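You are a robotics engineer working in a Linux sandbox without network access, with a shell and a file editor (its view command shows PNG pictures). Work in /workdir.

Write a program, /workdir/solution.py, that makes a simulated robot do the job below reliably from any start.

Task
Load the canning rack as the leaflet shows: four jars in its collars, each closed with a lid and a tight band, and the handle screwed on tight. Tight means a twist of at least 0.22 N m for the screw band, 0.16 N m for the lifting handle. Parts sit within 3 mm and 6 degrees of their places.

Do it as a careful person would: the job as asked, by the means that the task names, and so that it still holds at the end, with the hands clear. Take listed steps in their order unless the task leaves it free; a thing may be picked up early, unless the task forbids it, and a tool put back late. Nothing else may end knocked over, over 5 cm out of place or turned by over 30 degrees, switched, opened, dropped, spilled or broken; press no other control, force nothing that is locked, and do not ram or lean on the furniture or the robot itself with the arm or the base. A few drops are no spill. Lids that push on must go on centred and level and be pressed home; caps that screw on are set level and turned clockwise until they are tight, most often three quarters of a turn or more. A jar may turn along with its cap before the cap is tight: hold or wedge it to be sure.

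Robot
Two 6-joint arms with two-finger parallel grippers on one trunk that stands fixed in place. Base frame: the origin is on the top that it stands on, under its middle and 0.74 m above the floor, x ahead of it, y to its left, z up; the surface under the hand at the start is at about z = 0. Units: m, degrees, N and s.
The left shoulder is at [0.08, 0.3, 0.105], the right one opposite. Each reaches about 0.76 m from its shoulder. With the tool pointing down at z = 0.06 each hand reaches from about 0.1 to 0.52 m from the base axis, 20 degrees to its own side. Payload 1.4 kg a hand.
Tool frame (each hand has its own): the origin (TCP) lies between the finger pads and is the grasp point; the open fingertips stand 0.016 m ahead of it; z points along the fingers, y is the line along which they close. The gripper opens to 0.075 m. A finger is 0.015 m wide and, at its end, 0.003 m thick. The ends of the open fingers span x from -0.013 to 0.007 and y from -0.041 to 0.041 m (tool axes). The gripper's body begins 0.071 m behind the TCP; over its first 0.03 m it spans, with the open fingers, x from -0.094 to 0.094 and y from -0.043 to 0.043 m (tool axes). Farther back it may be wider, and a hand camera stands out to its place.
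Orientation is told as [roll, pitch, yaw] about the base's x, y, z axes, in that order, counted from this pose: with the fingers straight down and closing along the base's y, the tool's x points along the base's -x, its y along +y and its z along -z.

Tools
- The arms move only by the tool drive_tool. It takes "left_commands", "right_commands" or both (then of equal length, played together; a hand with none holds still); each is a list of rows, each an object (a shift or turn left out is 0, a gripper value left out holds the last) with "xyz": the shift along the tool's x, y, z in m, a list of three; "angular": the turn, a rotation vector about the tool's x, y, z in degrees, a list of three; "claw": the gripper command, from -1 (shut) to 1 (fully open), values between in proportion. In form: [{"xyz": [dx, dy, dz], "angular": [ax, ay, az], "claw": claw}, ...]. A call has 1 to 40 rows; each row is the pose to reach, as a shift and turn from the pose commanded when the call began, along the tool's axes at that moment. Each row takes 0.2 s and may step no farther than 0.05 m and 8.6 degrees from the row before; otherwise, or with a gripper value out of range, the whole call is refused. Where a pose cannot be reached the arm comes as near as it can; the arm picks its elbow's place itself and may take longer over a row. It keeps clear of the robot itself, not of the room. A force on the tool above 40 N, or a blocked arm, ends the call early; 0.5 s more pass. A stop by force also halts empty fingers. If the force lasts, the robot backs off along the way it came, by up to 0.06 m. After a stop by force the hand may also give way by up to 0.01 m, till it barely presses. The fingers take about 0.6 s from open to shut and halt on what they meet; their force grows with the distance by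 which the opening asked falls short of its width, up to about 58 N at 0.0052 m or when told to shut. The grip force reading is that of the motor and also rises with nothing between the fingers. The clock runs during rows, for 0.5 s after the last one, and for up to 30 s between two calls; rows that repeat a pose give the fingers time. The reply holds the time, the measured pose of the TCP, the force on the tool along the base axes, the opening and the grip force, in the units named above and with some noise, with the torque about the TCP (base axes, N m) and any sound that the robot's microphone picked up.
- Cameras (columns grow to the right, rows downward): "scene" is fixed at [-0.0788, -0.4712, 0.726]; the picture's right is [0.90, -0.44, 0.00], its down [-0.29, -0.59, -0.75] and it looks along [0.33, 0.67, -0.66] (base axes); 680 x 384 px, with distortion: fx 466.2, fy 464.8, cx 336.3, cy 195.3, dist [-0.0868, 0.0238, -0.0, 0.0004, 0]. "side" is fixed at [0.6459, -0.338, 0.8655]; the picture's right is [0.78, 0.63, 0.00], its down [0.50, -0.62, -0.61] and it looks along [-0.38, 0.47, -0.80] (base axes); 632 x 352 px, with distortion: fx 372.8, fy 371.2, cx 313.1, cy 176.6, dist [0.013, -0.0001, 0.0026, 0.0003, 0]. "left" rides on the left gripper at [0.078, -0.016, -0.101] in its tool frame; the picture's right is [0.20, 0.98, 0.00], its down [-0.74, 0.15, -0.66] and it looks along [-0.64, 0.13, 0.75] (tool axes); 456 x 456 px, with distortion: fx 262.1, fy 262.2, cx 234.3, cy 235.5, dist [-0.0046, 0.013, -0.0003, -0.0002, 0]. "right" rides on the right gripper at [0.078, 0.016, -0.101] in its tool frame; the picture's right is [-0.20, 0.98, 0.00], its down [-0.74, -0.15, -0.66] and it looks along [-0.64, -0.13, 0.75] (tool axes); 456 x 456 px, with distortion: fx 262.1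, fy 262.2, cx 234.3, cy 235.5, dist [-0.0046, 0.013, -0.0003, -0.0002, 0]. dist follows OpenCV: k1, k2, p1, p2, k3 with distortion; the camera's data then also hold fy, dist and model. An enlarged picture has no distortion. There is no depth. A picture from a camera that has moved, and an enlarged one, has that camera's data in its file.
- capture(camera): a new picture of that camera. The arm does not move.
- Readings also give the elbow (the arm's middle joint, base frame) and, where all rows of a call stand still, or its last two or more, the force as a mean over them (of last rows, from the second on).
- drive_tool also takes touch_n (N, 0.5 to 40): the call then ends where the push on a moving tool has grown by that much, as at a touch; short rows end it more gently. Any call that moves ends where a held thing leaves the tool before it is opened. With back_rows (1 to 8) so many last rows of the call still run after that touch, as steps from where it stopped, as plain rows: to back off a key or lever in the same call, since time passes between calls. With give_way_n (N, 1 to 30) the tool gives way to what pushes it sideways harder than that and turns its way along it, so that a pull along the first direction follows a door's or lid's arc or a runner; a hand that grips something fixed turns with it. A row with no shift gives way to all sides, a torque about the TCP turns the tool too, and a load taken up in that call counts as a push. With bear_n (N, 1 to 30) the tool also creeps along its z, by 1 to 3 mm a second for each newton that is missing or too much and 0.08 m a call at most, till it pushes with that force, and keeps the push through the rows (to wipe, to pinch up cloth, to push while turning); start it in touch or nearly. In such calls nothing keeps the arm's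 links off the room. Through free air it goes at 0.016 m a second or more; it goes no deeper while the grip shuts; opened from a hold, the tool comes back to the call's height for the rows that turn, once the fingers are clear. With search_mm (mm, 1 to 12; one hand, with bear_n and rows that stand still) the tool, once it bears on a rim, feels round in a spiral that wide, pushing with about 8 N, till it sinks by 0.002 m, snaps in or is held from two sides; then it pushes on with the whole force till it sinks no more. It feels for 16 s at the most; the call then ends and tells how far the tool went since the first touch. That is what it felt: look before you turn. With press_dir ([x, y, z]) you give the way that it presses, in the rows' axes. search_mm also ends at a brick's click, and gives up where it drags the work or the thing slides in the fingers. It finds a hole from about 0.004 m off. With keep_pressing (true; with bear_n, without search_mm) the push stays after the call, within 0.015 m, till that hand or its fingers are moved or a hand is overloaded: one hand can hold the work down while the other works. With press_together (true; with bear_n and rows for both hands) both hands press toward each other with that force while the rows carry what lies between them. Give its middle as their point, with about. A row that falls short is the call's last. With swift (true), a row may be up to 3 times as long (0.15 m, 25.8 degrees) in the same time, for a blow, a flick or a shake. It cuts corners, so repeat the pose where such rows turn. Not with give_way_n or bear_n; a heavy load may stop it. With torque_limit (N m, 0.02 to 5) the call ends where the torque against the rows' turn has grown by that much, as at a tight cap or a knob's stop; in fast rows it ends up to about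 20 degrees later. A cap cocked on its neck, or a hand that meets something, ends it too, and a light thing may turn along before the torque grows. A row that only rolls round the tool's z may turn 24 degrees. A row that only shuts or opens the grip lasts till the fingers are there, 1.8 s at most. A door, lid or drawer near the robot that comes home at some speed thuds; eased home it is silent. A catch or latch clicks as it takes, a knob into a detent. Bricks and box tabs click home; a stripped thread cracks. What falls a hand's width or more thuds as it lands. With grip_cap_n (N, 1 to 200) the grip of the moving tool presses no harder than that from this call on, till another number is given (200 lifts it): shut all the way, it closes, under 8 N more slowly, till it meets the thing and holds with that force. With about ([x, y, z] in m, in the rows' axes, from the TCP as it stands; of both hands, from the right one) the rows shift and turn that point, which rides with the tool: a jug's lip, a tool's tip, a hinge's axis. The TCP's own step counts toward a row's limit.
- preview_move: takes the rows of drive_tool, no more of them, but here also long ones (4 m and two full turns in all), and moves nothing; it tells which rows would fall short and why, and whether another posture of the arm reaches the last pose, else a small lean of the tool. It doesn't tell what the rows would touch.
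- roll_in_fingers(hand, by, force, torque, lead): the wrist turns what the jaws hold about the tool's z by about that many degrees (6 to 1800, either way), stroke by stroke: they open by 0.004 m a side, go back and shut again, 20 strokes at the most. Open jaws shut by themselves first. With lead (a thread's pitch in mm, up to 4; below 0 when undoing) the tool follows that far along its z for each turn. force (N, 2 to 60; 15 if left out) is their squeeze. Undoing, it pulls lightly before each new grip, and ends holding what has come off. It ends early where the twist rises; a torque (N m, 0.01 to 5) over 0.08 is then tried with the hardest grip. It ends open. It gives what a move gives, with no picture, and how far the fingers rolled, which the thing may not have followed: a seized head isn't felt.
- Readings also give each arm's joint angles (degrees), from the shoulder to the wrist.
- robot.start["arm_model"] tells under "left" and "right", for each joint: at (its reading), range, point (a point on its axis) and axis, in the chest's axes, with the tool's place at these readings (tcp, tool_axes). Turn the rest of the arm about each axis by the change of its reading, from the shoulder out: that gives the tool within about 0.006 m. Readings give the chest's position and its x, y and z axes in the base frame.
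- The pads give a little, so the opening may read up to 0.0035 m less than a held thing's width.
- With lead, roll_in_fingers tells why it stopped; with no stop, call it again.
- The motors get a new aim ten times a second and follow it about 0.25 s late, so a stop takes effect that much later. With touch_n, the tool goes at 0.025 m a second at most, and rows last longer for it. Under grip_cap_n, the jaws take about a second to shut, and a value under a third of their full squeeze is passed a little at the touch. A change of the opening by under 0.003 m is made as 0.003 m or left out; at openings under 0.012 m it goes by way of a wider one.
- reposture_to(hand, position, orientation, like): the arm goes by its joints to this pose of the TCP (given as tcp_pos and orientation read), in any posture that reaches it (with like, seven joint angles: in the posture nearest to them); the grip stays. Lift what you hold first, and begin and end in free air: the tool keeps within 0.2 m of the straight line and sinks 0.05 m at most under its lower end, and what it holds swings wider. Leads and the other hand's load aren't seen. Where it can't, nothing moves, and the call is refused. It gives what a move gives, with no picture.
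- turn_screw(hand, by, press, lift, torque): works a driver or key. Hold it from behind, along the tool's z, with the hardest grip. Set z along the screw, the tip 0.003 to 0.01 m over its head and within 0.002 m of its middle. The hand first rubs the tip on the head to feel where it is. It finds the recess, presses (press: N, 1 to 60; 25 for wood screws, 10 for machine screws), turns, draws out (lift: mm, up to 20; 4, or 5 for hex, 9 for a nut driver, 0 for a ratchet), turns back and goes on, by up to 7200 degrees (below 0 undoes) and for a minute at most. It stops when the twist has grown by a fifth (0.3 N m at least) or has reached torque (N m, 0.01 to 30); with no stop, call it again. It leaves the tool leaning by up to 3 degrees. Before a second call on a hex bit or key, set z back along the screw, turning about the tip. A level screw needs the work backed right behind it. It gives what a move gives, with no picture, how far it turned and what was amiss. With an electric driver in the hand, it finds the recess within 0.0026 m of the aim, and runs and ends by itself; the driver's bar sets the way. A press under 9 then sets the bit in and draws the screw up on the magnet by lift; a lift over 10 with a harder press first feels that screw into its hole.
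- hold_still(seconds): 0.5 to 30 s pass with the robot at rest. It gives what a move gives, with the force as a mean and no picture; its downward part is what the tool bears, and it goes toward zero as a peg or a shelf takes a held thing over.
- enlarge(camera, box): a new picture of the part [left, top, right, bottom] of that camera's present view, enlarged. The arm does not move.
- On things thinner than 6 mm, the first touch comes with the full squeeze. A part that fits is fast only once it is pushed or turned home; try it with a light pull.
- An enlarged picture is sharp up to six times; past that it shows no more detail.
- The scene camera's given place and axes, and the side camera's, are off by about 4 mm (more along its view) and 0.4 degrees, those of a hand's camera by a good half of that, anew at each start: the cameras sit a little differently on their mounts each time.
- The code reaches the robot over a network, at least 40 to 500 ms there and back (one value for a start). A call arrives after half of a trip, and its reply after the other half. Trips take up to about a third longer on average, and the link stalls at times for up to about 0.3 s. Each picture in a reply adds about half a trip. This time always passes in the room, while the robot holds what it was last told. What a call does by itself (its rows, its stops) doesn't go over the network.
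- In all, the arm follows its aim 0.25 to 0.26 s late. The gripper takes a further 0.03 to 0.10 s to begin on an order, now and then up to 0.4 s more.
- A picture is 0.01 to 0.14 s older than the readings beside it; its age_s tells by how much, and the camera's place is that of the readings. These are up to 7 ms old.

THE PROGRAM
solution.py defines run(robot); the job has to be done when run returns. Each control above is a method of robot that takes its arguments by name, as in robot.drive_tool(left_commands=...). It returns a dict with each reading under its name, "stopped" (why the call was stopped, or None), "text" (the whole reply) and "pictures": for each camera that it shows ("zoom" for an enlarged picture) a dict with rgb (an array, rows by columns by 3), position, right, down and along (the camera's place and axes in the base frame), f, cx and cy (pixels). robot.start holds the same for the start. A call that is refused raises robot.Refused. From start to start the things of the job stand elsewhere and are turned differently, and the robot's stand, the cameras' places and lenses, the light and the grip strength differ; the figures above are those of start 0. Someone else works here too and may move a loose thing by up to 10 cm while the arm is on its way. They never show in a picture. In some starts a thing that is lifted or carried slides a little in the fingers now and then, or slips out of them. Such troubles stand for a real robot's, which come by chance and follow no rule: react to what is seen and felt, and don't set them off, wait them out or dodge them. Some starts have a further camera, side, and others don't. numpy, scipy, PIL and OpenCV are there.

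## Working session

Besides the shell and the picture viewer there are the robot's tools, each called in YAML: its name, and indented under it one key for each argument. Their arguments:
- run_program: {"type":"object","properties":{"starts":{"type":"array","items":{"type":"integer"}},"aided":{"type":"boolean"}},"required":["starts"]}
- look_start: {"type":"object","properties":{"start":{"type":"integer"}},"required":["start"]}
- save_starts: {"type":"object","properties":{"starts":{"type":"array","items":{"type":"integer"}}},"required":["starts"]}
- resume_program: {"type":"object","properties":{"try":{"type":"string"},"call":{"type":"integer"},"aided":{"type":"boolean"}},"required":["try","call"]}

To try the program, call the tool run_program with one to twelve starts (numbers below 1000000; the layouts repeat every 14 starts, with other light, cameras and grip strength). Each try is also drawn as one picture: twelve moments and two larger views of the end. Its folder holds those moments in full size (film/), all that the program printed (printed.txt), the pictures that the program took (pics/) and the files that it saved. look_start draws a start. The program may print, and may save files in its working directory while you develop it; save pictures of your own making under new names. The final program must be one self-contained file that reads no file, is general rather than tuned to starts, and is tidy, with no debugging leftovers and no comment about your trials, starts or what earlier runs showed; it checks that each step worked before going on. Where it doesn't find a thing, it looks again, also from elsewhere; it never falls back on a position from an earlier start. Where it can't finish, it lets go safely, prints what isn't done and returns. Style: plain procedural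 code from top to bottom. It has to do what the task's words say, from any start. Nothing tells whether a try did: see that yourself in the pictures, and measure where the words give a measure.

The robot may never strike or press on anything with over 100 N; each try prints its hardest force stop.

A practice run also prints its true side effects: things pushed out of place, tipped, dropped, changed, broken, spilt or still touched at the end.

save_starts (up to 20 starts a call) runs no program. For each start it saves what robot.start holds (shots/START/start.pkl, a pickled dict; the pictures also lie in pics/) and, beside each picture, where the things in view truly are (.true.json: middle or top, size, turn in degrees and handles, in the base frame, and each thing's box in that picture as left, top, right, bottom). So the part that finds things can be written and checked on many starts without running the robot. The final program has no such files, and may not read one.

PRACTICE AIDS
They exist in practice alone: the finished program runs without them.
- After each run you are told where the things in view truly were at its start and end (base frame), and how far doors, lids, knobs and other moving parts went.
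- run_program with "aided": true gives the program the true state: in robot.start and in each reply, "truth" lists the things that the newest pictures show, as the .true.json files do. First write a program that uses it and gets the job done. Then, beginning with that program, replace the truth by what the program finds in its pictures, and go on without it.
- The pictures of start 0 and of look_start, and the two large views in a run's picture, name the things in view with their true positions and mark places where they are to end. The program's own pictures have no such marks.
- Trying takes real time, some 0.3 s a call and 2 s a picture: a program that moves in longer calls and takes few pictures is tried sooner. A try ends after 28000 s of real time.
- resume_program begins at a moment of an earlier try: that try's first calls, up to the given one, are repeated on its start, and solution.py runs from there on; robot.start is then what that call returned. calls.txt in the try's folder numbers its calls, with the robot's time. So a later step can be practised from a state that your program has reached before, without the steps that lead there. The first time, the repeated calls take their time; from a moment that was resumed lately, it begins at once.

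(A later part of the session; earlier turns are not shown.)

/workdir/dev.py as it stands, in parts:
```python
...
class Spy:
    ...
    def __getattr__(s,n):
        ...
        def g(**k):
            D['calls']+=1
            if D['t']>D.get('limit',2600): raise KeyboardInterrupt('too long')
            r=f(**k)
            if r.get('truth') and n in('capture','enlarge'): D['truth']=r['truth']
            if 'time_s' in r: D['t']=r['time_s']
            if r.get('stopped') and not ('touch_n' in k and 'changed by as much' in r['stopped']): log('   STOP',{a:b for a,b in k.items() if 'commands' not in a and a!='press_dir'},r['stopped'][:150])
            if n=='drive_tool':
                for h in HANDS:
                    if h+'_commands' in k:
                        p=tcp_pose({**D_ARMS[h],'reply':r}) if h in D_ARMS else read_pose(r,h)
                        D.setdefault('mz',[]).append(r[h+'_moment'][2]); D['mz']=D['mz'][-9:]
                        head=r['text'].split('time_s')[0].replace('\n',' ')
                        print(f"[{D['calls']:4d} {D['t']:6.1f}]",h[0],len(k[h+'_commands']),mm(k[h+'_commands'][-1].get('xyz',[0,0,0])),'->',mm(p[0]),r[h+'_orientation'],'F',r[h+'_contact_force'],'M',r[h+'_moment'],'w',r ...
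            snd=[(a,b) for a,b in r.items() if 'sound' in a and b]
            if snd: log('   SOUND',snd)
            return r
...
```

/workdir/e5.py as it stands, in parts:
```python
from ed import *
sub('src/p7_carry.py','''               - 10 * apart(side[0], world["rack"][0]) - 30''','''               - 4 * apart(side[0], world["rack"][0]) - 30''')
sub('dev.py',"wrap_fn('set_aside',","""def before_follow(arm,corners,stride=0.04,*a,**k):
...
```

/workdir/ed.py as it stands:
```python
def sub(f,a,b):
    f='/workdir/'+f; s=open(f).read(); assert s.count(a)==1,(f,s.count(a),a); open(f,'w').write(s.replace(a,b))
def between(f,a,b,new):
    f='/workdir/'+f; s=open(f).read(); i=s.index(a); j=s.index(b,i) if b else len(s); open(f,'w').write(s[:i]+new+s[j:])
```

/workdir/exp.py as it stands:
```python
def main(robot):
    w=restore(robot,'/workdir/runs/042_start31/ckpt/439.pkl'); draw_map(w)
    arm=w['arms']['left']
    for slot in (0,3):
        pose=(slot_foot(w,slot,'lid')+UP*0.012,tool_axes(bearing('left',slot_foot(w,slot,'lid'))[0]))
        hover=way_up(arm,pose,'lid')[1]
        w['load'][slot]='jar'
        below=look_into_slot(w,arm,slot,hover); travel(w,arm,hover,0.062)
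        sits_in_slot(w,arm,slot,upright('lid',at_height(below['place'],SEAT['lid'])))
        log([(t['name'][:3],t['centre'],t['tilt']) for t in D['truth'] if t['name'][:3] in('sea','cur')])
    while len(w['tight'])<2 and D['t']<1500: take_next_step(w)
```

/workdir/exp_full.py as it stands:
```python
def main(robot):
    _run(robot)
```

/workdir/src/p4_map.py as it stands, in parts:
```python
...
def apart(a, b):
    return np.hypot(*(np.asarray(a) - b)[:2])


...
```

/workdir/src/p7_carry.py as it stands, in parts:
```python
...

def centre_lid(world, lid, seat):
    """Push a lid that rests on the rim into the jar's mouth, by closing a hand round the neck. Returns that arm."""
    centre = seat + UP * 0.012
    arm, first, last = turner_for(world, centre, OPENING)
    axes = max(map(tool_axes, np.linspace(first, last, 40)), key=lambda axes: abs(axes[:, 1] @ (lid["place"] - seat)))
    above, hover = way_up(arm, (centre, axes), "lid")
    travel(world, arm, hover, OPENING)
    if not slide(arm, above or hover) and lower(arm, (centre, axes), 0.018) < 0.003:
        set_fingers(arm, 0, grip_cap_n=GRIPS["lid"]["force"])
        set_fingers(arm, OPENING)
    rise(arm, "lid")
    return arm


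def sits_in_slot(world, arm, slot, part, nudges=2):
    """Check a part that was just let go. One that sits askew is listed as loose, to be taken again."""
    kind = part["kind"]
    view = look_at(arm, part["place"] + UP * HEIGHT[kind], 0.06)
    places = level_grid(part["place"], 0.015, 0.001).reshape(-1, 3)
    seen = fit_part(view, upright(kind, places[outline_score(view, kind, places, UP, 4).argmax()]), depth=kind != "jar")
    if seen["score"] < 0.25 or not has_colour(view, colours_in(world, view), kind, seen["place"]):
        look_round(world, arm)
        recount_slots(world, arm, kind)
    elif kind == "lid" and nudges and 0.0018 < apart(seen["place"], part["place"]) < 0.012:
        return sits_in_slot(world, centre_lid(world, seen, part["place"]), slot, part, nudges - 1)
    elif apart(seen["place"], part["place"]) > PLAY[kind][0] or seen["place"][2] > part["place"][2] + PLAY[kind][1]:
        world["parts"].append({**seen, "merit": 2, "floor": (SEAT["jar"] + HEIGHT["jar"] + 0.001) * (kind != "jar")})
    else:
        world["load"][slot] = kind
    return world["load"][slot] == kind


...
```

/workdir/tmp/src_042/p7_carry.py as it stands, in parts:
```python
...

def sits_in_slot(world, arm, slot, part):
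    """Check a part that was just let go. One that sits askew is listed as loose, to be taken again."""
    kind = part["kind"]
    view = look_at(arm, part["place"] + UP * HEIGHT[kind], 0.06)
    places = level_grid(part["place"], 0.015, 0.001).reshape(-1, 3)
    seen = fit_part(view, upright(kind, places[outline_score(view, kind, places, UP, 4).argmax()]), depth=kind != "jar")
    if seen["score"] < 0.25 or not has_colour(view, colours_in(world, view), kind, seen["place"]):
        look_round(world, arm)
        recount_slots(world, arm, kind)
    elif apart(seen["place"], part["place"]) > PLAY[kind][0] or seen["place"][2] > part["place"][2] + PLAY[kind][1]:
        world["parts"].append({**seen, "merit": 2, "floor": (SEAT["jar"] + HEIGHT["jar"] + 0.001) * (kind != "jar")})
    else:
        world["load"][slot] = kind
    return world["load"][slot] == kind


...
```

resume_program:
  try: "042_start31"
  call: 439
  aided: true

```text
start 31: the program ran to its end; ended at 1281 s after 240 calls; force stops 0; side effects: none; picture: runs/046_start31/film.png
truly, at the start (base frame, m): canning rack middle [0.252, 0.244, 0.012], turned -99.0 degrees; currant jelly jar middle [0.379, 0.49, 0.032], turned 96.0 degrees; sealing lid middle [0.298, 0.616, 0.026], turned -100.0 degrees; currant jelly jar middle [0.433, 0.371, 0.032], turned 42.0 degrees; sealing lid middle [0.284, 0.534, 0.026], turned -100.0 degrees; currant jelly jar middle [0.251, 0.07, 0.032], turned -21.0 degrees; sealing lid middle [0.289, -0.037, 0.026], turned -102.0 degrees; currant jelly jar middle [0.416, -0.001, 0.032], turned 117.0 degrees; sealing lid middle [0.272, -0.119, 0.026], turned -102.0 degrees; lifting handle middle [0.471, 0.271, 0.012], turned 113.0 degrees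; screw band middle [0.47, 0.543, 0.007], turned -98.0 degrees; screw band middle [0.266, 0.442, 0.007], turned -2.0 degrees; screw band middle [0.145, 0.022, 0.007], turned -173.0 degrees; screw band middle [0.35, -0.217, 0.007], turned -132.0 degrees; lid stand middle [0.291, 0.575, 0.012], turned -100.0 degrees; enamel canning pot middle [0.585, -0.25, 0.083], turned -90.0 degrees
truly, at the end (base frame, m): canning rack middle [0.252, 0.242, 0.012], turned -100.0 degrees; currant jelly jar middle [0.197, 0.205, 0.036], turned -35.0 degrees; sealing lid middle [0.197, 0.205, 0.068], turned 124.0 degrees; currant jelly jar middle [0.214, 0.294, 0.036], turned 28.0 degrees; sealing lid middle [0.214, 0.294, 0.068], turned -133.0 degrees; currant jelly jar middle [0.306, 0.278, 0.036], turned -164.0 degrees; sealing lid middle [0.289, 0.188, 0.067], turned 13.0 degrees; currant jelly jar middle [0.289, 0.187, 0.036], turned 39.0 degrees; sealing lid middle [0.305, 0.278, 0.067], turned 59.0 degrees; lifting handle middle [0.471, 0.271, 0.012], turned 113.0 degrees; screw band middle [0.237, 0.056, 0.007], turned -135.0 degrees; screw band middle [0.289, 0.187, 0.064], turned 40.0 degrees; screw band middle [0.306, 0.278, 0.064], turned -30.0 degrees; screw band middle [0.35, -0.217, 0.007], turned -132.0 degrees; handle stand middle [0.44, 0.085, 0.011], turned -90.0 degrees; lid stand middle [0.28, -0.078, 0.012], turned -102.0 degrees
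```

```bash
cd /workdir; grep -vE "fit upturned|held|turned|fit band" runs/046_start31/log.txt | cut -c1-330 | sed -n '1,110p'
```

```text
[ 441  831.9] track_rack [252.1 245.7   0. ] [ 0.4 -2.7]
[ 442  831.9] fit jar@[300.1 288.    4. ] sc 0.29 err [-3.2  0.9  0. ] tilt 0 yaw 26.0 moved [-2.6  1.7  0. ]
[ 444  834.6]   fit lid@[299.8 288.5  65.8] sc 0.58 err [-0.4  0.5 -1.2] tilt 5 yaw -110.0 moved [-1.3  0.5 -0.2]
[ 444  834.6] sits True
[ 444  834.6] [('cur', [0.198, 0.206, 0.036], 0), ('sea', [0.197, 0.206, 0.068], 0), ('cur', [0.213, 0.295, 0.036], 0), ('sea', [0.213, 0.295, 0.068], 0), ('cur', [0.304, 0.282, 0.036], 0), ('sea', [0.293, 0.191, 0.069], 5), ('cur', [0.289, 0.192, 0.036], 0), ('sea', [0.301, 0.283, 0.069], 5)]
[ 446  837.3] track_rack [252.1 245.7   0. ] [ 0.4 -2.7]
[ 447  837.3] fit jar@[289.5 197.8   4. ] sc 0.32 err [0.1 0.9 0. ] tilt 0 yaw -119.0 moved [-3.1  2.6  0. ]
[ 449  840.1]   fit lid@[291.6 196.3  70.8] sc 0.58 err [-1.8  0.4  3.8] tilt 5 yaw -145.0 moved [-1.9  0.5  4.8]
[ 449  840.1]   centre_lid [ 2.1 -1.5  4.8]
[ 449  840.1]     turner left [ 101. -139.]
[ 451  846.4]     lower to l [289.5 197.8  78. ] q [-34.  -3. 119.  66.   2.  97.] lean 0
[ 456  853.5]     left -1.4 l [288.8 197.8  76.6] q [-34.  -4. 119.  65.   2.  97.] lean 0 F [0.1, -0.6, 0.6] M [0.0, 0.02, -0.01] w 0.0749 g 0.1
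[ 459  859.8]   centred l [288.6 197.4 117. ] q [-34.  -5. 111.  75.   2.  97.] lean 0 F [1.2, -0.4, 0.4] M [0.02, 0.04, -0.04] w 0.0749 g 0.0
[ 460  859.8]     fit lid@[293.6 195.4  62.7] sc 0.46 err [ 0.2 -2.5 -4.3] tilt 8 yaw -140.0 moved [ 0.1 -1.4 -3.3]
[ 460  859.8]     centre_lid [ 4.1 -2.4 -3.3]
[ 460  859.8]       turner left [ 101. -139.]
[ 462  863.5]       lower to l [289.5 197.8  78. ] q [-34.  -2. 118.  66.   2.  91.] lean 0
[ 466  869.1]       left -2.1 l [289.3 197.7  75.9] q [-34.  -2. 118.  65.   2.  91.] lean 0 F [0.2, -0.4, 1.2] M [0.01, 0.02, -0.04] w 0.0749 g 0.0
[ 469  878.3]     centred l [290.  197.5 117. ] q [-34.  -4. 110.  74.   2.  91.] lean 0 F [-0.2, 0.3, -1.4] M [-0.04, -0.04, -0.01] w 0.0749 g 0.0
[ 470  878.3]       fit lid@[293.2 197.   62.4] sc 0.52 err [ 0.9 -2.9 -4.6] tilt 8 yaw -139.0 moved [ 0.7 -1.8 -3.6]
[ 470  878.3]     sits True
[ 470  878.3]   sits True
[ 470  878.3] sits True
[ 470  878.3] [('cur', [0.198, 0.206, 0.036], 0), ('sea', [0.197, 0.206, 0.068], 0), ('cur', [0.213, 0.295, 0.036], 0), ('sea', [0.213, 0.295, 0.068], 0), ('cur', [0.304, 0.282, 0.036], 0), ('sea', [0.292, 0.195, 0.069], 8), ('cur', [0.288, 0.191, 0.036], 0), ('sea', [0.301, 0.283, 0.069], 5)]
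[ 470  878.3] CKPT 470 ['lid', 'lid', 'lid', 'lid']
[ 470  878.3] errand band [464.8 547.9  -0. ] l [457.8 550.   17.1] q [37. 33. 89. 36. 30. 52.] lean 36 slot None cpu 4.4
[ 481  903.9] pick_up True l [423.6 562.3 116.6] q [41. 26. 76. 58. 31. 57.] lean 36 F [2.0, 2.3, 1.2] M [0.0, 0.02, -0.03] w 0.0524 g 26.4
[ 481  903.9] set_aside
[ 481  903.9]     carry [[144.0, 327.0], [126.0, 80.0], [151.0, -1.0], [128.0, -83.0], [64.0, -139.0], [-21.0, -156.0]]
[ 483  910.9]   lower to l [235.6  65.8  17.1] q [-53. -10. 144.  11.   2.   4.] lean 36
[ 487  917.7]   left -0.2 l [236.   65.6  16.8] q [-53. -10. 144.  10.   2.   4.] lean 36 F [-0.3, 0.1, -0.7] M [-0.03, -0.03, 0.0] w 0.0524 g 26.0
[ 490  922.0] CKPT 490 ['lid', 'lid', 'lid', 'lid']
[ 490  922.0] errand band [264.2 444.7   0. ] l [264.2 444.7  16.5] q [ 34.  11. 118.  52.   1.   3.] lean 0 slot 0 cpu 3.9
[ 500  944.9] pick_up True l [265.4 446.8 116.9] q [ 34.   6. 100.  75.   1.   3.] lean 0 F [-0.6, -0.9, -2.0] M [-0.01, 0.02, 0.01] w 0.0528 g 20.1
[ 500  944.9]     carry [[-5.0, 195.0], [57.0, 101.0]]
[ 502  947.2]   track_rack [252.1 245.7   0. ] [ 0.4 -2.7]
[ 503  947.2]   fit lid@[299.7 288.3  66. ] sc 0.56 err [-0.6  0.3 -1. ] tilt 5 yaw -110.0 moved [-2.9  2.1  0. ]
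[ 506  952.5]   lower to l [299.5 287.7  78.7] q [ -4.   5. 110.  66.   2.   4.] lean 0
[ 509  957.2]   left 0.7 l [298.4 288.4  79.4] q [ -3.   5. 110.  66.   2.   4.] lean 0 F [-1.3, -0.4, -0.1] M [0.0, -0.01, 0.01] w 0.0528 g 26.7
[ 512  960.2]   sits False
[ 512  960.2] put_in_slot False
[ 512  960.2] CKPT 512 ['lid', 'lid', 'lid', 'lid']
[ 512  960.2] errand band [294.4 288.1  68. ] l [294.4 288.1  85. ] q [ -4.   4. 110.  67.   2.   4.] lean 0 slot 3 cpu 3.9
[ 522  979.2] pick_up True l [296.4 288.5 123.4] q [ -4.   4. 102.  76.   1.   4.] lean 0 F [-1.4, -0.2, -2.3] M [-0.04, -0.02, 0.01] w 0.0528 g 21.1
[ 522  979.2]     carry [[41.0, 43.0], [39.0, -109.0]]
[ 524  981.7]   track_rack [252.1 245.7   0. ] [ 0.4 -2.7]
[ 525  981.7]   fit lid@[293.  198.8  66. ] sc 0.40 err [ 0.7 -1.1 -1. ] tilt 8 yaw -139.0 moved [0.4 3.6 0. ]
[ 527  984.6]     carry [[46.0, -49.0], [31.0, 9.0]]
[ 529  988.3]   track_rack [251.  249.5   0. ] [-0.8  1.1]
[ 530  988.3]   fit lid@[292.5 200.   66. ] sc 0.59 err [ 0.2  0.1 -1. ] tilt 8 yaw -139.0 moved [0.4 0.5 0. ]
[ 533  993.8]   lower to l [293.7 199.7  83. ] q [-14.  14. 102.  74.   8. -32.] lean 11
[ 536  998.4]   left 0.4 l [293.  198.2  83.5] q [-14.  13. 102.  74.   9. -32.] lean 11 F [-5.1, -0.7, -2.6] M [-0.06, 0.05, 0.04] w 0.0521 g 22.5
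[ 539 1001.4]   sits True
[ 539 1001.4] put_in_slot True
[ 539 1001.4] CKPT 539 ['lid', 'lid', 'lid', 'band']
[ 539 1001.4]   turner left [ 101.6 -138.4]
[ 542 1007.8]   lower to l [290.1 196.3  80. ] q [ -16.   -7.  122.   67.    2. -113.] lean 0
[ 547 1014.8]   left -2.0 l [289.  195.9  78. ] q [ -16.   -7.  122.   66.    1. -113.] lean 0 F [0.9, 0.0, 1.1] M [0.01, 0.02, -0.04] w 0.0688 g 0.1
[ 582 1097.0]     wedge 4 [0.29, 0.21, 0.37, 0.24] l [289.4 190.9  70.9] q [-16.   1. 116.  63.   3. -65.] lean 1 F [-0.5, 0.8, 4.7] M [-0.11, -0.11, 0.03] w 0.0517 g 50.0
[ 585 1101.2]   screwed down
[ 585 1101.2] CKPT 585 ['lid', 'lid', 'lid', 'band']
[ 585 1101.2] errand band [148.   25.6   0. ] l [148.   25.6  16.5] q [-72.  18. 108.  54.   2.   5.] lean 0 slot 0 cpu 3.0
[ 597 1125.7] pick_up True l [148.9  26.8 118.1] q [-71.  14.  90.  77.   2.   5.] lean 0 F [-0.5, 1.3, -1.5] M [0.0, -0.01, 0.0] w 0.0524 g 21.1
[ 597 1125.7]     carry [[-80.0, -232.0], [57.0, 101.0]]
[ 599 1130.0]   track_rack [251.  249.5   0. ] [-0.8  3.1]
[ 600 1130.0]   fit lid@[300.5 286.8  66. ] sc 0.47 err [ 0.2  0.8 -1. ] tilt 4 yaw -110.0 moved [-0.5 -3.9  0. ]
[ 603 1135.4]   lower to l [299.9 286.3  78.8] q [ -4.   5. 110.  66.   2.   3.] lean 0
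[ 606 1140.5]   left 1.6 l [299.4 285.2  80.4] q [ -4.   5. 110.  66.   2.   3.] lean 0 F [-1.1, 0.0, -0.9] M [-0.05, 0.03, 0.01] w 0.0517 g 23.3
[ 609 1143.6]   sits False
[ 609 1143.6] put_in_slot False
[ 609 1143.6] CKPT 609 ['lid', 'lid', 'lid', 'band']
[ 609 1143.6] errand band [297.7 286.4  67.9] l [297.7 286.4  85. ] q [ -4.   4. 110.  67.   2.   4.] lean 0 slot 0 cpu 3.3
[ 617 1159.7] pick_up True l [298.7 284.8 123. ] q [ -4.   4. 101.  76.   2.   3.] lean 0 F [0.4, 0.4, -1.3] M [-0.03, -0.04, 0.01] w 0.0521 g 21.1
[ 617 1159.7]     carry [[46.0, 35.0], [57.0, 101.0]]
[ 619 1161.7]   track_rack [251.  249.5   0. ] [-0.8  3.1]
[ 620 1161.7]   fit lid@[300.  286.9  66. ] sc 0.59 err [-0.2  0.9 -1. ] tilt 5 yaw -111.0 moved [-0.9 -3.7  0. ]
[ 622 1164.6]     carry [[48.0, 42.0], [64.0, -18.0]]
[ 624 1167.4]   track_rack [249.5 245.5   0. ] [-2.3 -0.9]
[ 625 1167.4]   fit lid@[299.2 288.4  66. ] sc 0.58 err [-1.1  2.4 -1. ] tilt 5 yaw -111.0 moved [-1.7  3.5  0. ]
[ 628 1172.8]   lower to l [298.1 287.7  82.2] q [ -4.  12. 103.  74.   2.   3.] lean 8
[ 633 1180.1]   left 2.8 l [296.9 287.1  85. ] q [ -4.  12. 103.  75.   2.   3.] lean 8 F [1.2, 0.8, 1.3] M [-0.03, 0.0, 0.03] w 0.0521 g 20.3
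[ 636 1183.2]   sits True
[ 636 1183.2] put_in_slot True
[ 636 1183.2] CKPT 636 ['band', 'lid', 'lid', 'band']
[ 636 1183.2]   turner left [ 121.4 -123.6]
[ 639 1190.6]   lower to l [300.5 287.4  80. ] q [   5.  -10.  124.   67.    1. -112.] lean 0
[ 642 1195.2]   left -3.9 l [300.3 286.7  76.1] q [   5.   -9.  124.   66.    1. -112.] lean 0 F [0.7, 1.0, 0.8] M [-0.03, 0.05, -0.03] w 0.0688 g 0.0
[ 676 1276.3]     wedge 4 [0.3, 0.43, 0.32, 0.4] l [304.7 281.2  71.2] q [  5.  -1. 118.  64.   3. -64.] lean 1 F [-2.3, 0.9, 3.9] M [-0.07, -0.11, 0.06] w 0.0517 g 50.2
[ 679 1280.8]   screwed down
[ 679 1280.8] END
```

```bash
cd /workdir && cat > e6.py <<'EOF'
from ed import *
between('src/p7_carry.py','def centre_lid','def sits_in_slot','')
sub('src/p7_carry.py','slot, part, nudges=2):','slot, part):')
sub('src/p7_carry.py','''    elif kind == "lid" and nudges and 0.0018 < apart(seen["place"], part["place"]) < 0.012:
        return sits_in_slot(world, centre_lid(world, seen, part["place"]), slot, part, nudges - 1)
''','')
sub('dev.py',"D.get('limit',2600)","D.get('limit',3000)")
EOF
python3 e6.py; cp exp_full.py exp.py; ./mk.sh exp.py; rm -rf tmp/src_047; cp -r src tmp/src_047
```

```text
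(no output)
```

run_program:
  starts: [41,42,43,44,45,46,47,48,49,50,51,52]
  aided: true

```text
start 41: the program ran to its end; ended at 1284 s after 709 calls; force stops 0; side effects: none; picture: runs/047_start41/film.png
truly, at the start (base frame, m): canning rack middle [0.286, 0.028, 0.012], turned -83.0 degrees; currant jelly jar middle [0.399, 0.19, 0.032], turned 34.0 degrees; sealing lid middle [0.32, 0.37, 0.026], turned -61.0 degrees; currant jelly jar middle [0.333, -0.175, 0.032], turned -171.0 degrees; sealing lid middle [0.36, 0.296, 0.026], turned -61.0 degrees; currant jelly jar middle [0.31, -0.47, 0.032], turned 0.0 degrees; sealing lid middle [0.253, -0.304, 0.026], turned -90.0 degrees; currant jelly jar middle [0.437, 0.07, 0.032], turned 55.0 degrees; sealing lid middle [0.253, -0.388, 0.026], turned -90.0 degrees; lifting handle middle [0.343, -0.305, 0.013], turned -106.0 degrees; screw band middle [0.517, 0.264, 0.007], turned -177.0 degrees; screw band middle [0.138, 0.141, 0.007], turned 13.0 degrees; screw band middle [0.099, -0.13, 0.007], turned 6.0 degrees; screw band middle [0.452, -0.055, 0.007], turned -61.0 degrees; lid stand middle [0.34, 0.333, 0.012], turned -61.0 degrees; handle stand middle [0.44, -0.165, 0.011], turned -90.0 degrees
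truly, at the end (base frame, m): canning rack middle [0.286, 0.024, 0.012], turned -83.0 degrees; currant jelly jar middle [0.235, 0.064, 0.036], turned -148.0 degrees; sealing lid middle [0.235, 0.065, 0.067], turned 51.0 degrees; currant jelly jar middle [0.337, -0.017, 0.036], turned -70.0 degrees; sealing lid middle [0.326, 0.075, 0.067], turned 75.0 degrees; currant jelly jar middle [0.246, -0.026, 0.036], turned -140.0 degrees; sealing lid middle [0.246, -0.027, 0.067], turned 112.0 degrees; currant jelly jar middle [0.326, 0.075, 0.036], turned -72.0 degrees; sealing lid middle [0.337, -0.018, 0.067], turned 90.0 degrees; lifting handle middle [0.286, 0.024, 0.067], turned -133.0 degrees; screw band middle [0.326, 0.075, 0.064], turned 169.0 degrees; screw band middle [0.235, 0.064, 0.064], turned 155.0 degrees; screw band middle [0.246, -0.026, 0.064], turned 52.0 degrees; screw band middle [0.337, -0.017, 0.064], turned -82.0 degrees; lid stand middle [0.253, -0.346, 0.012], turned -90.0 degrees; lid stand middle [0.34, 0.333, 0.012], turned -61.0 degrees
The rack is loaded: four jars with lids and tight bands, and the handle is tight.

start 42: the program ran to its end; ended at 1366 s after 784 calls; force stops 0; side effects: none; picture: runs/047_start42/film.png
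truly, at the start (base frame, m): canning rack middle [0.3, 0.2, 0.012], turned -90.0 degrees; currant jelly jar middle [0.072, 0.461, 0.032], turned -176.0 degrees; sealing lid middle [0.221, 0.529, 0.026], turned -92.0 degrees; currant jelly jar middle [0.366, 0.544, 0.032], turned 24.0 degrees; sealing lid middle [0.218, 0.445, 0.026], turned -92.0 degrees; currant jelly jar middle [0.303, 0.015, 0.032], turned -83.0 degrees; sealing lid middle [0.28, -0.097, 0.026], turned -90.0 degrees; currant jelly jar middle [0.383, -0.093, 0.032], turned -93.0 degrees; sealing lid middle [0.28, -0.181, 0.026], turned -90.0 degrees; lifting handle middle [0.474, 0.146, 0.012], turned 7.0 degrees; screw band middle [0.435, 0.324, 0.007], turned 177.0 degrees; screw band middle [0.171, 0.342, 0.007], turned 177.0 degrees; screw band middle [0.103, 0.089, 0.007], turned 105.0 degrees; screw band middle [0.538, -0.026, 0.007], turned 17.0 degrees; enamel canning pot middle [0.585, -0.3, 0.083], turned -90.0 degrees; canning leaflet middle [0.62, 0.317, 0.133], turned -84.0 degrees
truly, at the end (base frame, m): canning rack middle [0.3, 0.195, 0.012], turned -91.0 degrees; currant jelly jar middle [0.347, 0.24, 0.036], turned -149.0 degrees; sealing lid middle [0.255, 0.241, 0.067], turned -54.0 degrees; currant jelly jar middle [0.253, 0.15, 0.036], turned 33.0 degrees; sealing lid middle [0.253, 0.149, 0.067], turned 0.0 degrees; currant jelly jar middle [0.345, 0.148, 0.036], turned 103.0 degrees; sealing lid middle [0.345, 0.147, 0.067], turned -141.0 degrees; currant jelly jar middle [0.255, 0.242, 0.036], turned -177.0 degrees; sealing lid middle [0.348, 0.24, 0.067], turned 97.0 degrees; lifting handle middle [0.3, 0.195, 0.067], turned -127.0 degrees; screw band middle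 [0.253, 0.15, 0.064], turned 140.0 degrees; screw band middle [0.345, 0.148, 0.064], turned 150.0 degrees; screw band middle [0.255, 0.242, 0.064], turned 166.0 degrees; screw band middle [0.347, 0.24, 0.064], turned 166.0 degrees; lid stand middle [0.22, 0.487, 0.012], turned -92.0 degrees; lid stand middle [0.28, -0.139, 0.012], turned -90.0 degrees
The rack is loaded: four jars with lids and tight bands, and the handle is tight.

start 43: the program ran to its end; ended at 1543 s after 708 calls; force stops 0; side effects: none; picture: runs/047_start43/film.png
truly, at the start (base frame, m): canning rack middle [0.297, 0.204, 0.012], turned -90.0 degrees; currant jelly jar middle [0.152, 0.36, 0.032], turned -1.0 degrees; sealing lid middle [0.134, 0.548, 0.026], turned -56.0 degrees; currant jelly jar middle [0.39, 0.492, 0.032], turned 164.0 degrees; sealing lid middle [0.181, 0.478, 0.026], turned -56.0 degrees; currant jelly jar middle [0.146, -0.17, 0.032], turned -65.0 degrees; sealing lid middle [0.353, 0.002, 0.026], turned -92.0 degrees; currant jelly jar middle [0.122, 0.14, 0.032], turned -29.0 degrees; sealing lid middle [0.35, -0.082, 0.026], turned -92.0 degrees; lifting handle middle [0.42, -0.265, 0.012], turned -64.0 degrees; screw band middle [0.399, 0.36, 0.007], turned -80.0 degrees; screw band middle [0.47, 0.179, 0.007], turned -17.0 degrees; screw band middle [0.181, 0.009, 0.007], turned 22.0 degrees; screw band middle [0.367, -0.195, 0.007], turned -83.0 degrees; enamel canning pot middle [0.589, -0.309, 0.083], turned -89.0 degrees; canning leaflet middle [0.637, 0.185, 0.133], turned -90.0 degrees
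truly, at the end (base frame, m): canning rack middle [0.297, 0.201, 0.012], turned -92.0 degrees; currant jelly jar middle [0.341, 0.153, 0.036], turned 71.0 degrees; sealing lid middle [0.248, 0.156, 0.067], turned 10.0 degrees; currant jelly jar middle [0.253, 0.249, 0.036], turned -136.0 degrees; sealing lid middle [0.341, 0.153, 0.067], turned 40.0 degrees; currant jelly jar middle [0.249, 0.157, 0.036], turned 63.0 degrees; sealing lid middle [0.345, 0.245, 0.067], turned 44.0 degrees; currant jelly jar middle [0.345, 0.245, 0.036], turned 179.0 degrees; sealing lid middle [0.252, 0.249, 0.067], turned -12.0 degrees; lifting handle middle [0.297, 0.201, 0.067], turned -2.0 degrees; screw band middle [0.249, 0.157, 0.064], turned -125.0 degrees; screw band middle [0.253, 0.249, 0.064], turned 137.0 degrees; screw band middle [0.341, 0.153, 0.064], turned 149.0 degrees; screw band middle [0.345, 0.245, 0.064], turned 88.0 degrees; lid stand middle [0.158, 0.513, 0.012], turned -56.0 degrees; lid stand middle [0.352, -0.04, 0.012], turned -92.0 degrees
The rack is loaded: four jars with lids and tight bands, and the handle is tight.

start 44: the program ran to its end; ended at 1226 s after 732 calls; force stops 0; side effects: none; picture: runs/047_start44/film.png
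truly, at the start (base frame, m): canning rack middle [0.191, -0.145, 0.012], turned -167.0 degrees; currant jelly jar middle [0.104, 0.011, 0.032], turned -24.0 degrees; sealing lid middle [0.25, 0.094, 0.026], turned -88.0 degrees; currant jelly jar middle [0.361, 0.169, 0.032], turned 163.0 degrees; sealing lid middle [0.252, 0.01, 0.026], turned -88.0 degrees; currant jelly jar middle [0.339, -0.217, 0.032], turned 105.0 degrees; sealing lid middle [0.281, -0.464, 0.026], turned -79.0 degrees; currant jelly jar middle [0.132, -0.449, 0.032], turned 130.0 degrees; sealing lid middle [0.298, -0.547, 0.026], turned -79.0 degrees; lifting handle middle [0.337, -0.157, 0.012], turned -110.0 degrees; screw band middle [0.442, -0.103, 0.007], turned -102.0 degrees; screw band middle [0.452, 0.056, 0.007], turned -34.0 degrees; screw band middle [0.345, -0.348, 0.007], turned 8.0 degrees; screw band middle [0.461, -0.503, 0.007], turned 36.0 degrees; handle stand middle [0.44, -0.365, 0.011], turned -90.0 degrees; stoneware crock middle [0.585, 0.3, 0.076], turned -90.0 degrees
truly, at the end (base frame, m): canning rack middle [0.193, -0.146, 0.012], turned -168.0 degrees; currant jelly jar middle [0.248, -0.182, 0.036], turned 163.0 degrees; sealing lid middle [0.139, -0.11, 0.067], turned 128.0 degrees; currant jelly jar middle [0.139, -0.111, 0.036], turned -2.0 degrees; sealing lid middle [0.247, -0.183, 0.067], turned 41.0 degrees; currant jelly jar middle [0.156, -0.2, 0.036], turned 131.0 degrees; sealing lid middle [0.157, -0.2, 0.067], turned 11.0 degrees; currant jelly jar middle [0.229, -0.092, 0.036], turned 51.0 degrees; sealing lid middle [0.23, -0.092, 0.067], turned -161.0 degrees; lifting handle middle [0.193, -0.146, 0.067], turned -99.0 degrees; screw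 band middle [0.248, -0.182, 0.064], turned -149.0 degrees; screw band middle [0.139, -0.111, 0.064], turned -54.0 degrees; screw band middle [0.156, -0.2, 0.064], turned -22.0 degrees; screw band middle [0.229, -0.092, 0.064], turned 105.0 degrees; lid stand middle [0.289, -0.505, 0.012], turned -79.0 degrees; lid stand middle [0.251, 0.052, 0.012], turned -88.0 degrees
The rack is loaded: four jars with lids and tight bands, and the handle is tight.

start 45: the program ran to its end; ended at 1249 s after 708 calls; force stops 0; side effects: none; picture: runs/047_start45/film.png
truly, at the start (base frame, m): canning rack middle [0.252, 0.244, 0.012], turned -99.0 degrees; currant jelly jar middle [0.379, 0.49, 0.032], turned 96.0 degrees; sealing lid middle [0.298, 0.616, 0.026], turned -100.0 degrees; currant jelly jar middle [0.433, 0.371, 0.032], turned 42.0 degrees; sealing lid middle [0.284, 0.534, 0.026], turned -100.0 degrees; currant jelly jar middle [0.251, 0.07, 0.032], turned -21.0 degrees; sealing lid middle [0.289, -0.037, 0.026], turned -102.0 degrees; currant jelly jar middle [0.416, -0.001, 0.032], turned 117.0 degrees; sealing lid middle [0.272, -0.119, 0.026], turned -102.0 degrees; lifting handle middle [0.471, 0.271, 0.012], turned 113.0 degrees; screw band middle [0.47, 0.543, 0.007], turned -98.0 degrees; screw band middle [0.266, 0.442, 0.007], turned -2.0 degrees; screw band middle [0.145, 0.022, 0.007], turned -173.0 degrees; screw band middle [0.35, -0.217, 0.007], turned -132.0 degrees; lid stand middle [0.291, 0.575, 0.012], turned -100.0 degrees; enamel canning pot middle [0.585, -0.25, 0.083], turned -90.0 degrees
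truly, at the end (base frame, m): canning rack middle [0.252, 0.238, 0.012], turned -100.0 degrees; currant jelly jar middle [0.198, 0.201, 0.036], turned 128.0 degrees; sealing lid middle [0.215, 0.291, 0.067], turned -55.0 degrees; currant jelly jar middle [0.304, 0.275, 0.036], turned 121.0 degrees; sealing lid middle [0.305, 0.275, 0.067], turned 6.0 degrees; currant jelly jar middle [0.289, 0.184, 0.036], turned 173.0 degrees; sealing lid middle [0.288, 0.184, 0.067], turned 16.0 degrees; currant jelly jar middle [0.214, 0.292, 0.036], turned 57.0 degrees; sealing lid middle [0.198, 0.201, 0.067], turned -22.0 degrees; lifting handle middle [0.252, 0.238, 0.067], turned -59.0 degrees; screw band middle [0.304, 0.275, 0.064], turned -121.0 degrees; screw band middle [0.289, 0.184, 0.064], turned 8.0 degrees; screw band middle [0.198, 0.201, 0.064], turned -68.0 degrees; screw band middle [0.214, 0.292, 0.064], turned -89.0 degrees; lid stand middle [0.28, -0.078, 0.012], turned -102.0 degrees; lid stand middle [0.291, 0.575, 0.012], turned -100.0 degrees
The rack is loaded: four jars with lids and tight bands, and the handle is tight.

start 46: the program ran to its end; ended at 1505 s after 786 calls; force stops 0; side effects: none; picture: runs/047_start46/film.png
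truly, at the start (base frame, m): canning rack middle [0.328, 0.231, 0.012], turned -4.0 degrees; currant jelly jar middle [0.124, 0.168, 0.032], turned 58.0 degrees; sealing lid middle [0.3, 0.453, 0.026], turned -98.0 degrees; currant jelly jar middle [0.183, 0.374, 0.032], turned 57.0 degrees; sealing lid middle [0.288, 0.37, 0.026], turned -98.0 degrees; currant jelly jar middle [0.083, -0.061, 0.032], turned 176.0 degrees; sealing lid middle [0.273, -0.08, 0.026], turned -115.0 degrees; currant jelly jar middle [0.398, -0.165, 0.032], turned 87.0 degrees; sealing lid middle [0.238, -0.157, 0.026], turned -115.0 degrees; lifting handle middle [0.146, -0.182, 0.012], turned 178.0 degrees; screw band middle [0.07, 0.466, 0.007], turned -37.0 degrees; screw band middle [0.421, 0.467, 0.007], turned 97.0 degrees; screw band middle [0.207, 0.044, 0.007], turned -105.0 degrees; screw band middle [0.55, -0.085, 0.007], turned 163.0 degrees; lid stand middle [0.294, 0.412, 0.012], turned -98.0 degrees; enamel canning pot middle [0.585, -0.3, 0.083], turned -90.0 degrees
truly, at the end (base frame, m): canning rack middle [0.328, 0.228, 0.012], turned -4.0 degrees; currant jelly jar middle [0.279, 0.184, 0.036], turned -177.0 degrees; sealing lid middle [0.285, 0.276, 0.067], turned 31.0 degrees; currant jelly jar middle [0.377, 0.27, 0.036], turned 68.0 degrees; sealing lid middle [0.377, 0.27, 0.067], turned -27.0 degrees; currant jelly jar middle [0.286, 0.277, 0.036], turned -127.0 degrees; sealing lid middle [0.37, 0.178, 0.067], turned 122.0 degrees; currant jelly jar middle [0.37, 0.177, 0.036], turned 138.0 degrees; sealing lid middle [0.279, 0.184, 0.067], turned 156.0 degrees; lifting handle middle [0.328, 0.228, 0.067], turned 30.0 degrees; screw band middle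 [0.279, 0.184, 0.064], turned -150.0 degrees; screw band middle [0.37, 0.177, 0.064], turned 6.0 degrees; screw band middle [0.286, 0.277, 0.064], turned 25.0 degrees; screw band middle [0.377, 0.27, 0.064], turned -65.0 degrees; lid stand middle [0.294, 0.412, 0.012], turned -98.0 degrees; lid stand middle [0.256, -0.119, 0.012], turned -115.0 degrees
The rack is loaded: four jars with lids and tight bands, and the handle is tight.

start 47: the program ran to its end; ended at 2179 s after 1047 calls; force stops 0; side effects: none; picture: runs/047_start47/film.png
truly, at the start (base frame, m): canning rack middle [0.175, -0.079, 0.012], turned 25.0 degrees; currant jelly jar middle [0.062, 0.083, 0.032], turned -6.0 degrees; sealing lid middle [0.165, 0.169, 0.026], turned -105.0 degrees; currant jelly jar middle [0.357, 0.127, 0.032], turned 105.0 degrees; sealing lid middle [0.143, 0.088, 0.026], turned -105.0 degrees; currant jelly jar middle [0.238, -0.282, 0.032], turned 121.0 degrees; sealing lid middle [0.275, -0.368, 0.026], turned -90.0 degrees; currant jelly jar middle [0.341, -0.156, 0.032], turned 92.0 degrees; sealing lid middle [0.275, -0.452, 0.026], turned -90.0 degrees; lifting handle middle [0.388, -0.289, 0.017], turned 32.0 degrees; screw band middle [0.467, 0.02, 0.007], turned -21.0 degrees; screw band middle [0.431, 0.214, 0.007], turned -93.0 degrees; screw band middle [0.362, -0.478, 0.007], turned 34.0 degrees; screw band middle [0.139, -0.419, 0.007], turned -26.0 degrees; handle stand middle [0.378, -0.251, 0.011], turned -104.0 degrees; lid stand middle [0.275, -0.41, 0.012], turned -90.0 degrees
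truly, at the end (base frame, m): canning rack middle [0.178, -0.081, 0.012], turned 24.0 degrees; currant jelly jar middle [0.156, -0.141, 0.036], turned -179.0 degrees; sealing lid middle [0.203, -0.021, 0.067], turned 40.0 degrees; currant jelly jar middle [0.203, -0.02, 0.036], turned -103.0 degrees; sealing lid middle [0.241, -0.104, 0.067], turned -165.0 degrees; currant jelly jar middle [0.24, -0.104, 0.036], turned -11.0 degrees; sealing lid middle [0.156, -0.14, 0.067], turned 140.0 degrees; currant jelly jar middle [0.117, -0.058, 0.036], turned -123.0 degrees; sealing lid middle [0.117, -0.057, 0.067], turned 168.0 degrees; lifting handle middle [0.178, -0.081, 0.067], turned 104.0 degrees; screw band middle [0.24, -0.104, 0.064], turned 15.0 degrees; screw band middle [0.203, -0.02, 0.064], turned -82.0 degrees; screw band middle [0.117, -0.058, 0.064], turned -159.0 degrees; screw band middle [0.156, -0.141, 0.064], turned 99.0 degrees; lid stand middle [0.275, -0.41, 0.012], turned -90.0 degrees; lid stand middle [0.154, 0.128, 0.012], turned -105.0 degrees
The rack is loaded: four jars with lids and tight bands, and the handle is tight.

start 48: the program ran to its end; ended at 1352 s after 719 calls; force stops 0; side effects: none; picture: runs/047_start48/film.png
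truly, at the start (base frame, m): canning rack middle [0.347, 0.112, 0.012], turned -89.0 degrees; currant jelly jar middle [0.203, 0.251, 0.032], turned 93.0 degrees; sealing lid middle [0.247, 0.426, 0.026], turned -80.0 degrees; currant jelly jar middle [0.122, 0.082, 0.032], turned 41.0 degrees; sealing lid middle [0.261, 0.343, 0.026], turned -80.0 degrees; currant jelly jar middle [0.139, -0.058, 0.032], turned -115.0 degrees; sealing lid middle [0.278, -0.165, 0.026], turned -102.0 degrees; currant jelly jar middle [0.215, 0.038, 0.032], turned -93.0 degrees; sealing lid middle [0.261, -0.247, 0.026], turned -102.0 degrees; lifting handle middle [0.457, -0.243, 0.012], turned -3.0 degrees; screw band middle [0.16, 0.548, 0.007], turned -120.0 degrees; screw band middle [0.352, 0.347, 0.007], turned 60.0 degrees; screw band middle [0.403, -0.163, 0.007], turned -52.0 degrees; screw band middle [0.065, -0.166, 0.007], turned 0.0 degrees; lid stand middle [0.27, -0.206, 0.012], turned -102.0 degrees; handle stand middle [0.44, -0.065, 0.011], turned -90.0 degrees
truly, at the end (base frame, m): canning rack middle [0.346, 0.108, 0.012], turned -90.0 degrees; currant jelly jar middle [0.3, 0.061, 0.036], turned -155.0 degrees; sealing lid middle [0.392, 0.061, 0.067], turned -67.0 degrees; currant jelly jar middle [0.301, 0.153, 0.036], turned -110.0 degrees; sealing lid middle [0.301, 0.152, 0.067], turned 42.0 degrees; currant jelly jar middle [0.393, 0.152, 0.036], turned 52.0 degrees; sealing lid middle [0.394, 0.151, 0.067], turned -74.0 degrees; currant jelly jar middle [0.392, 0.06, 0.036], turned -15.0 degrees; sealing lid middle [0.3, 0.061, 0.067], turned -12.0 degrees; lifting handle middle [0.346, 0.108, 0.067], turned -36.0 degrees; screw band middle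 [0.393, 0.152, 0.064], turned 166.0 degrees; screw band middle [0.301, 0.153, 0.064], turned 89.0 degrees; screw band middle [0.3, 0.061, 0.064], turned -15.0 degrees; screw band middle [0.392, 0.06, 0.064], turned -24.0 degrees; lid stand middle [0.254, 0.384, 0.012], turned -80.0 degrees; lid stand middle [0.27, -0.206, 0.012], turned -102.0 degrees
The rack is loaded: four jars with lids and tight bands, and the handle is tight.

start 49: the program ran to its end; ended at 1540 s after 805 calls; force stops 0; side effects: none; picture: runs/047_start49/film.png
truly, at the start (base frame, m): canning rack middle [0.315, 0.121, 0.012], turned -91.0 degrees; currant jelly jar middle [0.3, 0.281, 0.032], turned -11.0 degrees; sealing lid middle [0.267, 0.481, 0.026], turned -85.0 degrees; currant jelly jar middle [0.391, 0.355, 0.032], turned 49.0 degrees; sealing lid middle [0.274, 0.397, 0.026], turned -85.0 degrees; currant jelly jar middle [0.133, 0.189, 0.032], turned 107.0 degrees; sealing lid middle [0.316, -0.213, 0.026], turned -113.0 degrees; currant jelly jar middle [0.46, 0.023, 0.032], turned -144.0 degrees; sealing lid middle [0.283, -0.291, 0.026], turned -113.0 degrees; lifting handle middle [0.179, -0.195, 0.012], turned -137.0 degrees; screw band middle [0.382, 0.471, 0.007], turned -113.0 degrees; screw band middle [0.172, 0.313, 0.007], turned 96.0 degrees; screw band middle [0.346, -0.058, 0.007], turned -89.0 degrees; screw band middle [0.46, -0.152, 0.007], turned -4.0 degrees; lid stand middle [0.299, -0.252, 0.012], turned -113.0 degrees; enamel canning pot middle [0.585, -0.4, 0.083], turned -90.0 degrees
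truly, at the end (base frame, m): canning rack middle [0.313, 0.117, 0.012], turned -92.0 degrees; currant jelly jar middle [0.361, 0.161, 0.036], turned 102.0 degrees; sealing lid middle [0.269, 0.164, 0.067], turned 13.0 degrees; currant jelly jar middle [0.265, 0.074, 0.036], turned -132.0 degrees; sealing lid middle [0.36, 0.161, 0.067], turned 47.0 degrees; currant jelly jar middle [0.269, 0.164, 0.036], turned -61.0 degrees; sealing lid middle [0.356, 0.068, 0.067], turned 88.0 degrees; currant jelly jar middle [0.357, 0.068, 0.036], turned 102.0 degrees; sealing lid middle [0.264, 0.074, 0.067], turned -133.0 degrees; lifting handle middle [0.313, 0.117, 0.067], turned -57.0 degrees; screw band middle [0.269, 0.164, 0.064], turned -33.0 degrees; screw band middle [0.361, 0.161, 0.064], turned 87.0 degrees; screw band middle [0.357, 0.068, 0.064], turned 46.0 degrees; screw band middle [0.265, 0.074, 0.064], turned 111.0 degrees; lid stand middle [0.27, 0.439, 0.012], turned -85.0 degrees; lid stand middle [0.299, -0.252, 0.012], turned -113.0 degrees
The rack is loaded: four jars with lids and tight bands, and the handle is tight.

start 50: the program ran to its end; ended at 1243 s after 718 calls; force stops 0; side effects: none; picture: runs/047_start50/film.png
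truly, at the start (base frame, m): canning rack middle [0.234, 0.078, 0.012], turned -111.0 degrees; currant jelly jar middle [0.414, 0.221, 0.032], turned -172.0 degrees; sealing lid middle [0.287, 0.495, 0.026], turned -108.0 degrees; currant jelly jar middle [0.164, 0.241, 0.032], turned 177.0 degrees; sealing lid middle [0.261, 0.415, 0.026], turned -108.0 degrees; currant jelly jar middle [0.154, -0.176, 0.032], turned 20.0 degrees; sealing lid middle [0.257, -0.099, 0.026], turned -89.0 degrees; currant jelly jar middle [0.466, 0.064, 0.032], turned -70.0 degrees; sealing lid middle [0.259, -0.183, 0.026], turned -89.0 degrees; lifting handle middle [0.37, -0.17, 0.012], turned 60.0 degrees; screw band middle [0.271, 0.281, 0.007], turned -109.0 degrees; screw band middle [0.358, 0.329, 0.007], turned -5.0 degrees; screw band middle [0.498, -0.209, 0.007], turned 125.0 degrees; screw band middle [0.35, -0.235, 0.007], turned 131.0 degrees; enamel canning pot middle [0.585, -0.4, 0.083], turned -90.0 degrees; lid stand middle [0.274, 0.455, 0.012], turned -108.0 degrees
truly, at the end (base frame, m): canning rack middle [0.232, 0.074, 0.012], turned -112.0 degrees; currant jelly jar middle [0.291, 0.099, 0.036], turned -94.0 degrees; sealing lid middle [0.207, 0.134, 0.067], turned -25.0 degrees; currant jelly jar middle [0.206, 0.134, 0.036], turned -65.0 degrees; sealing lid middle [0.291, 0.098, 0.067], turned 2.0 degrees; currant jelly jar middle [0.258, 0.014, 0.036], turned 63.0 degrees; sealing lid middle [0.171, 0.049, 0.067], turned 108.0 degrees; currant jelly jar middle [0.172, 0.048, 0.036], turned 117.0 degrees; sealing lid middle [0.258, 0.014, 0.067], turned 47.0 degrees; lifting handle middle [0.232, 0.074, 0.067], turned -126.0 degrees; screw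 band middle [0.258, 0.014, 0.064], turned -95.0 degrees; screw band middle [0.206, 0.134, 0.064], turned 15.0 degrees; screw band middle [0.291, 0.099, 0.064], turned -101.0 degrees; screw band middle [0.172, 0.048, 0.064], turned -127.0 degrees; lid stand middle [0.274, 0.455, 0.012], turned -108.0 degrees; lid stand middle [0.258, -0.141, 0.012], turned -89.0 degrees
The rack is loaded: four jars with lids and tight bands, and the handle is tight.

start 51: the program ran to its end; ended at 1333 s after 710 calls; force stops 0; side effects: none; picture: runs/047_start51/film.png
truly, at the start (base frame, m): canning rack middle [0.289, 0.293, 0.012], turned 96.0 degrees; currant jelly jar middle [0.064, 0.44, 0.032], turned 97.0 degrees; sealing lid middle [0.225, 0.556, 0.026], turned -109.0 degrees; currant jelly jar middle [0.362, 0.475, 0.032], turned -163.0 degrees; sealing lid middle [0.198, 0.476, 0.026], turned -109.0 degrees; currant jelly jar middle [0.251, 0.144, 0.032], turned 96.0 degrees; sealing lid middle [0.263, 0.057, 0.026], turned -96.0 degrees; currant jelly jar middle [0.44, 0.177, 0.032], turned 59.0 degrees; sealing lid middle [0.254, -0.027, 0.026], turned -96.0 degrees; lifting handle middle [0.427, 0.272, 0.012], turned -162.0 degrees; screw band middle [0.362, 0.711, 0.007], turned 137.0 degrees; screw band middle [0.372, 0.582, 0.007], turned 122.0 degrees; screw band middle [0.385, -0.018, 0.007], turned 129.0 degrees; screw band middle [0.138, 0.205, 0.007], turned 33.0 degrees; enamel canning pot middle [0.585, -0.25, 0.083], turned -90.0 degrees; canning leaflet middle [0.629, 0.292, 0.133], turned -89.0 degrees
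truly, at the end (base frame, m): canning rack middle [0.29, 0.289, 0.012], turned 95.0 degrees; currant jelly jar middle [0.241, 0.33, 0.036], turned 173.0 degrees; sealing lid middle [0.333, 0.338, 0.067], turned 16.0 degrees; currant jelly jar middle [0.332, 0.338, 0.036], turned -8.0 degrees; sealing lid middle [0.248, 0.239, 0.067], turned -4.0 degrees; currant jelly jar middle [0.248, 0.238, 0.036], turned -61.0 degrees; sealing lid middle [0.241, 0.331, 0.067], turned 137.0 degrees; currant jelly jar middle [0.34, 0.246, 0.036], turned -17.0 degrees; sealing lid middle [0.34, 0.246, 0.067], turned 119.0 degrees; lifting handle middle [0.29, 0.289, 0.067], turned 43.0 degrees; screw band middle [0.34, 0.246, 0.064], turned 140.0 degrees; screw band middle [0.248, 0.238, 0.064], turned -138.0 degrees; screw band middle [0.241, 0.33, 0.064], turned 11.0 degrees; screw band middle [0.332, 0.338, 0.064], turned 129.0 degrees; lid stand middle [0.212, 0.516, 0.012], turned -109.0 degrees; lid stand middle [0.259, 0.015, 0.012], turned -96.0 degrees
The rack is loaded: four jars with lids and tight bands, and the handle is tight.

start 52: the program ran to its end; ended at 1343 s after 739 calls; force stops 0; side effects: none; picture: runs/047_start52/film.png
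truly, at the start (base frame, m): canning rack middle [0.246, -0.21, 0.012], turned -154.0 degrees; currant jelly jar middle [0.448, -0.111, 0.032], turned -121.0 degrees; sealing lid middle [0.323, 0.091, 0.026], turned -112.0 degrees; currant jelly jar middle [0.167, 0.043, 0.032], turned 127.0 degrees; currant jelly jar middle [0.308, -0.469, 0.032], turned 15.0 degrees; sealing lid middle [0.294, -0.571, 0.026], turned -95.0 degrees; currant jelly jar middle [0.205, -0.776, 0.032], turned 83.0 degrees; sealing lid middle [0.286, -0.654, 0.026], turned -95.0 degrees; lifting handle middle [0.283, -0.756, 0.012], turned -111.0 degrees; screw band middle [0.076, -0.121, 0.007], turned -116.0 degrees; screw band middle [0.433, -0.312, 0.007], turned -27.0 degrees; screw band middle [0.131, -0.555, 0.007], turned 111.0 degrees; screw band middle [0.521, -0.59, 0.007], turned 15.0 degrees; handle stand middle [0.44, -0.465, 0.011], turned -90.0 degrees; stoneware crock middle [0.585, 0.2, 0.076], turned -90.0 degrees; canning leaflet middle [0.639, -0.295, 0.133], turned -90.0 degrees
truly, at the end (base frame, m): canning rack middle [0.249, -0.213, 0.012], turned -155.0 degrees; currant jelly jar middle [0.273, -0.153, 0.036], turned -57.0 degrees; sealing lid middle [0.19, -0.191, 0.067], turned 31.0 degrees; currant jelly jar middle [0.19, -0.191, 0.036], turned 173.0 degrees; sealing lid middle [0.228, -0.275, 0.067], turned -71.0 degrees; currant jelly jar middle [0.228, -0.275, 0.036], turned -169.0 degrees; sealing lid middle [0.273, -0.153, 0.067], turned 137.0 degrees; currant jelly jar middle [0.311, -0.237, 0.036], turned 140.0 degrees; sealing lid middle [0.311, -0.237, 0.067], turned 48.0 degrees; lifting handle middle [0.249, -0.213, 0.067], turned -65.0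 degrees; screw band middle [0.228, -0.275, 0.064], turned -89.0 degrees; screw band middle [0.311, -0.237, 0.064], turned -169.0 degrees; screw band middle [0.19, -0.191, 0.064], turned -75.0 degrees; screw band middle [0.273, -0.153, 0.064], turned 104.0 degrees; lid stand middle [0.29, -0.612, 0.012], turned -95.0 degrees; lid stand middle [0.307, 0.052, 0.012], turned -112.0 degrees
The rack is loaded: four jars with lids and tight bands, and the handle is tight.
```

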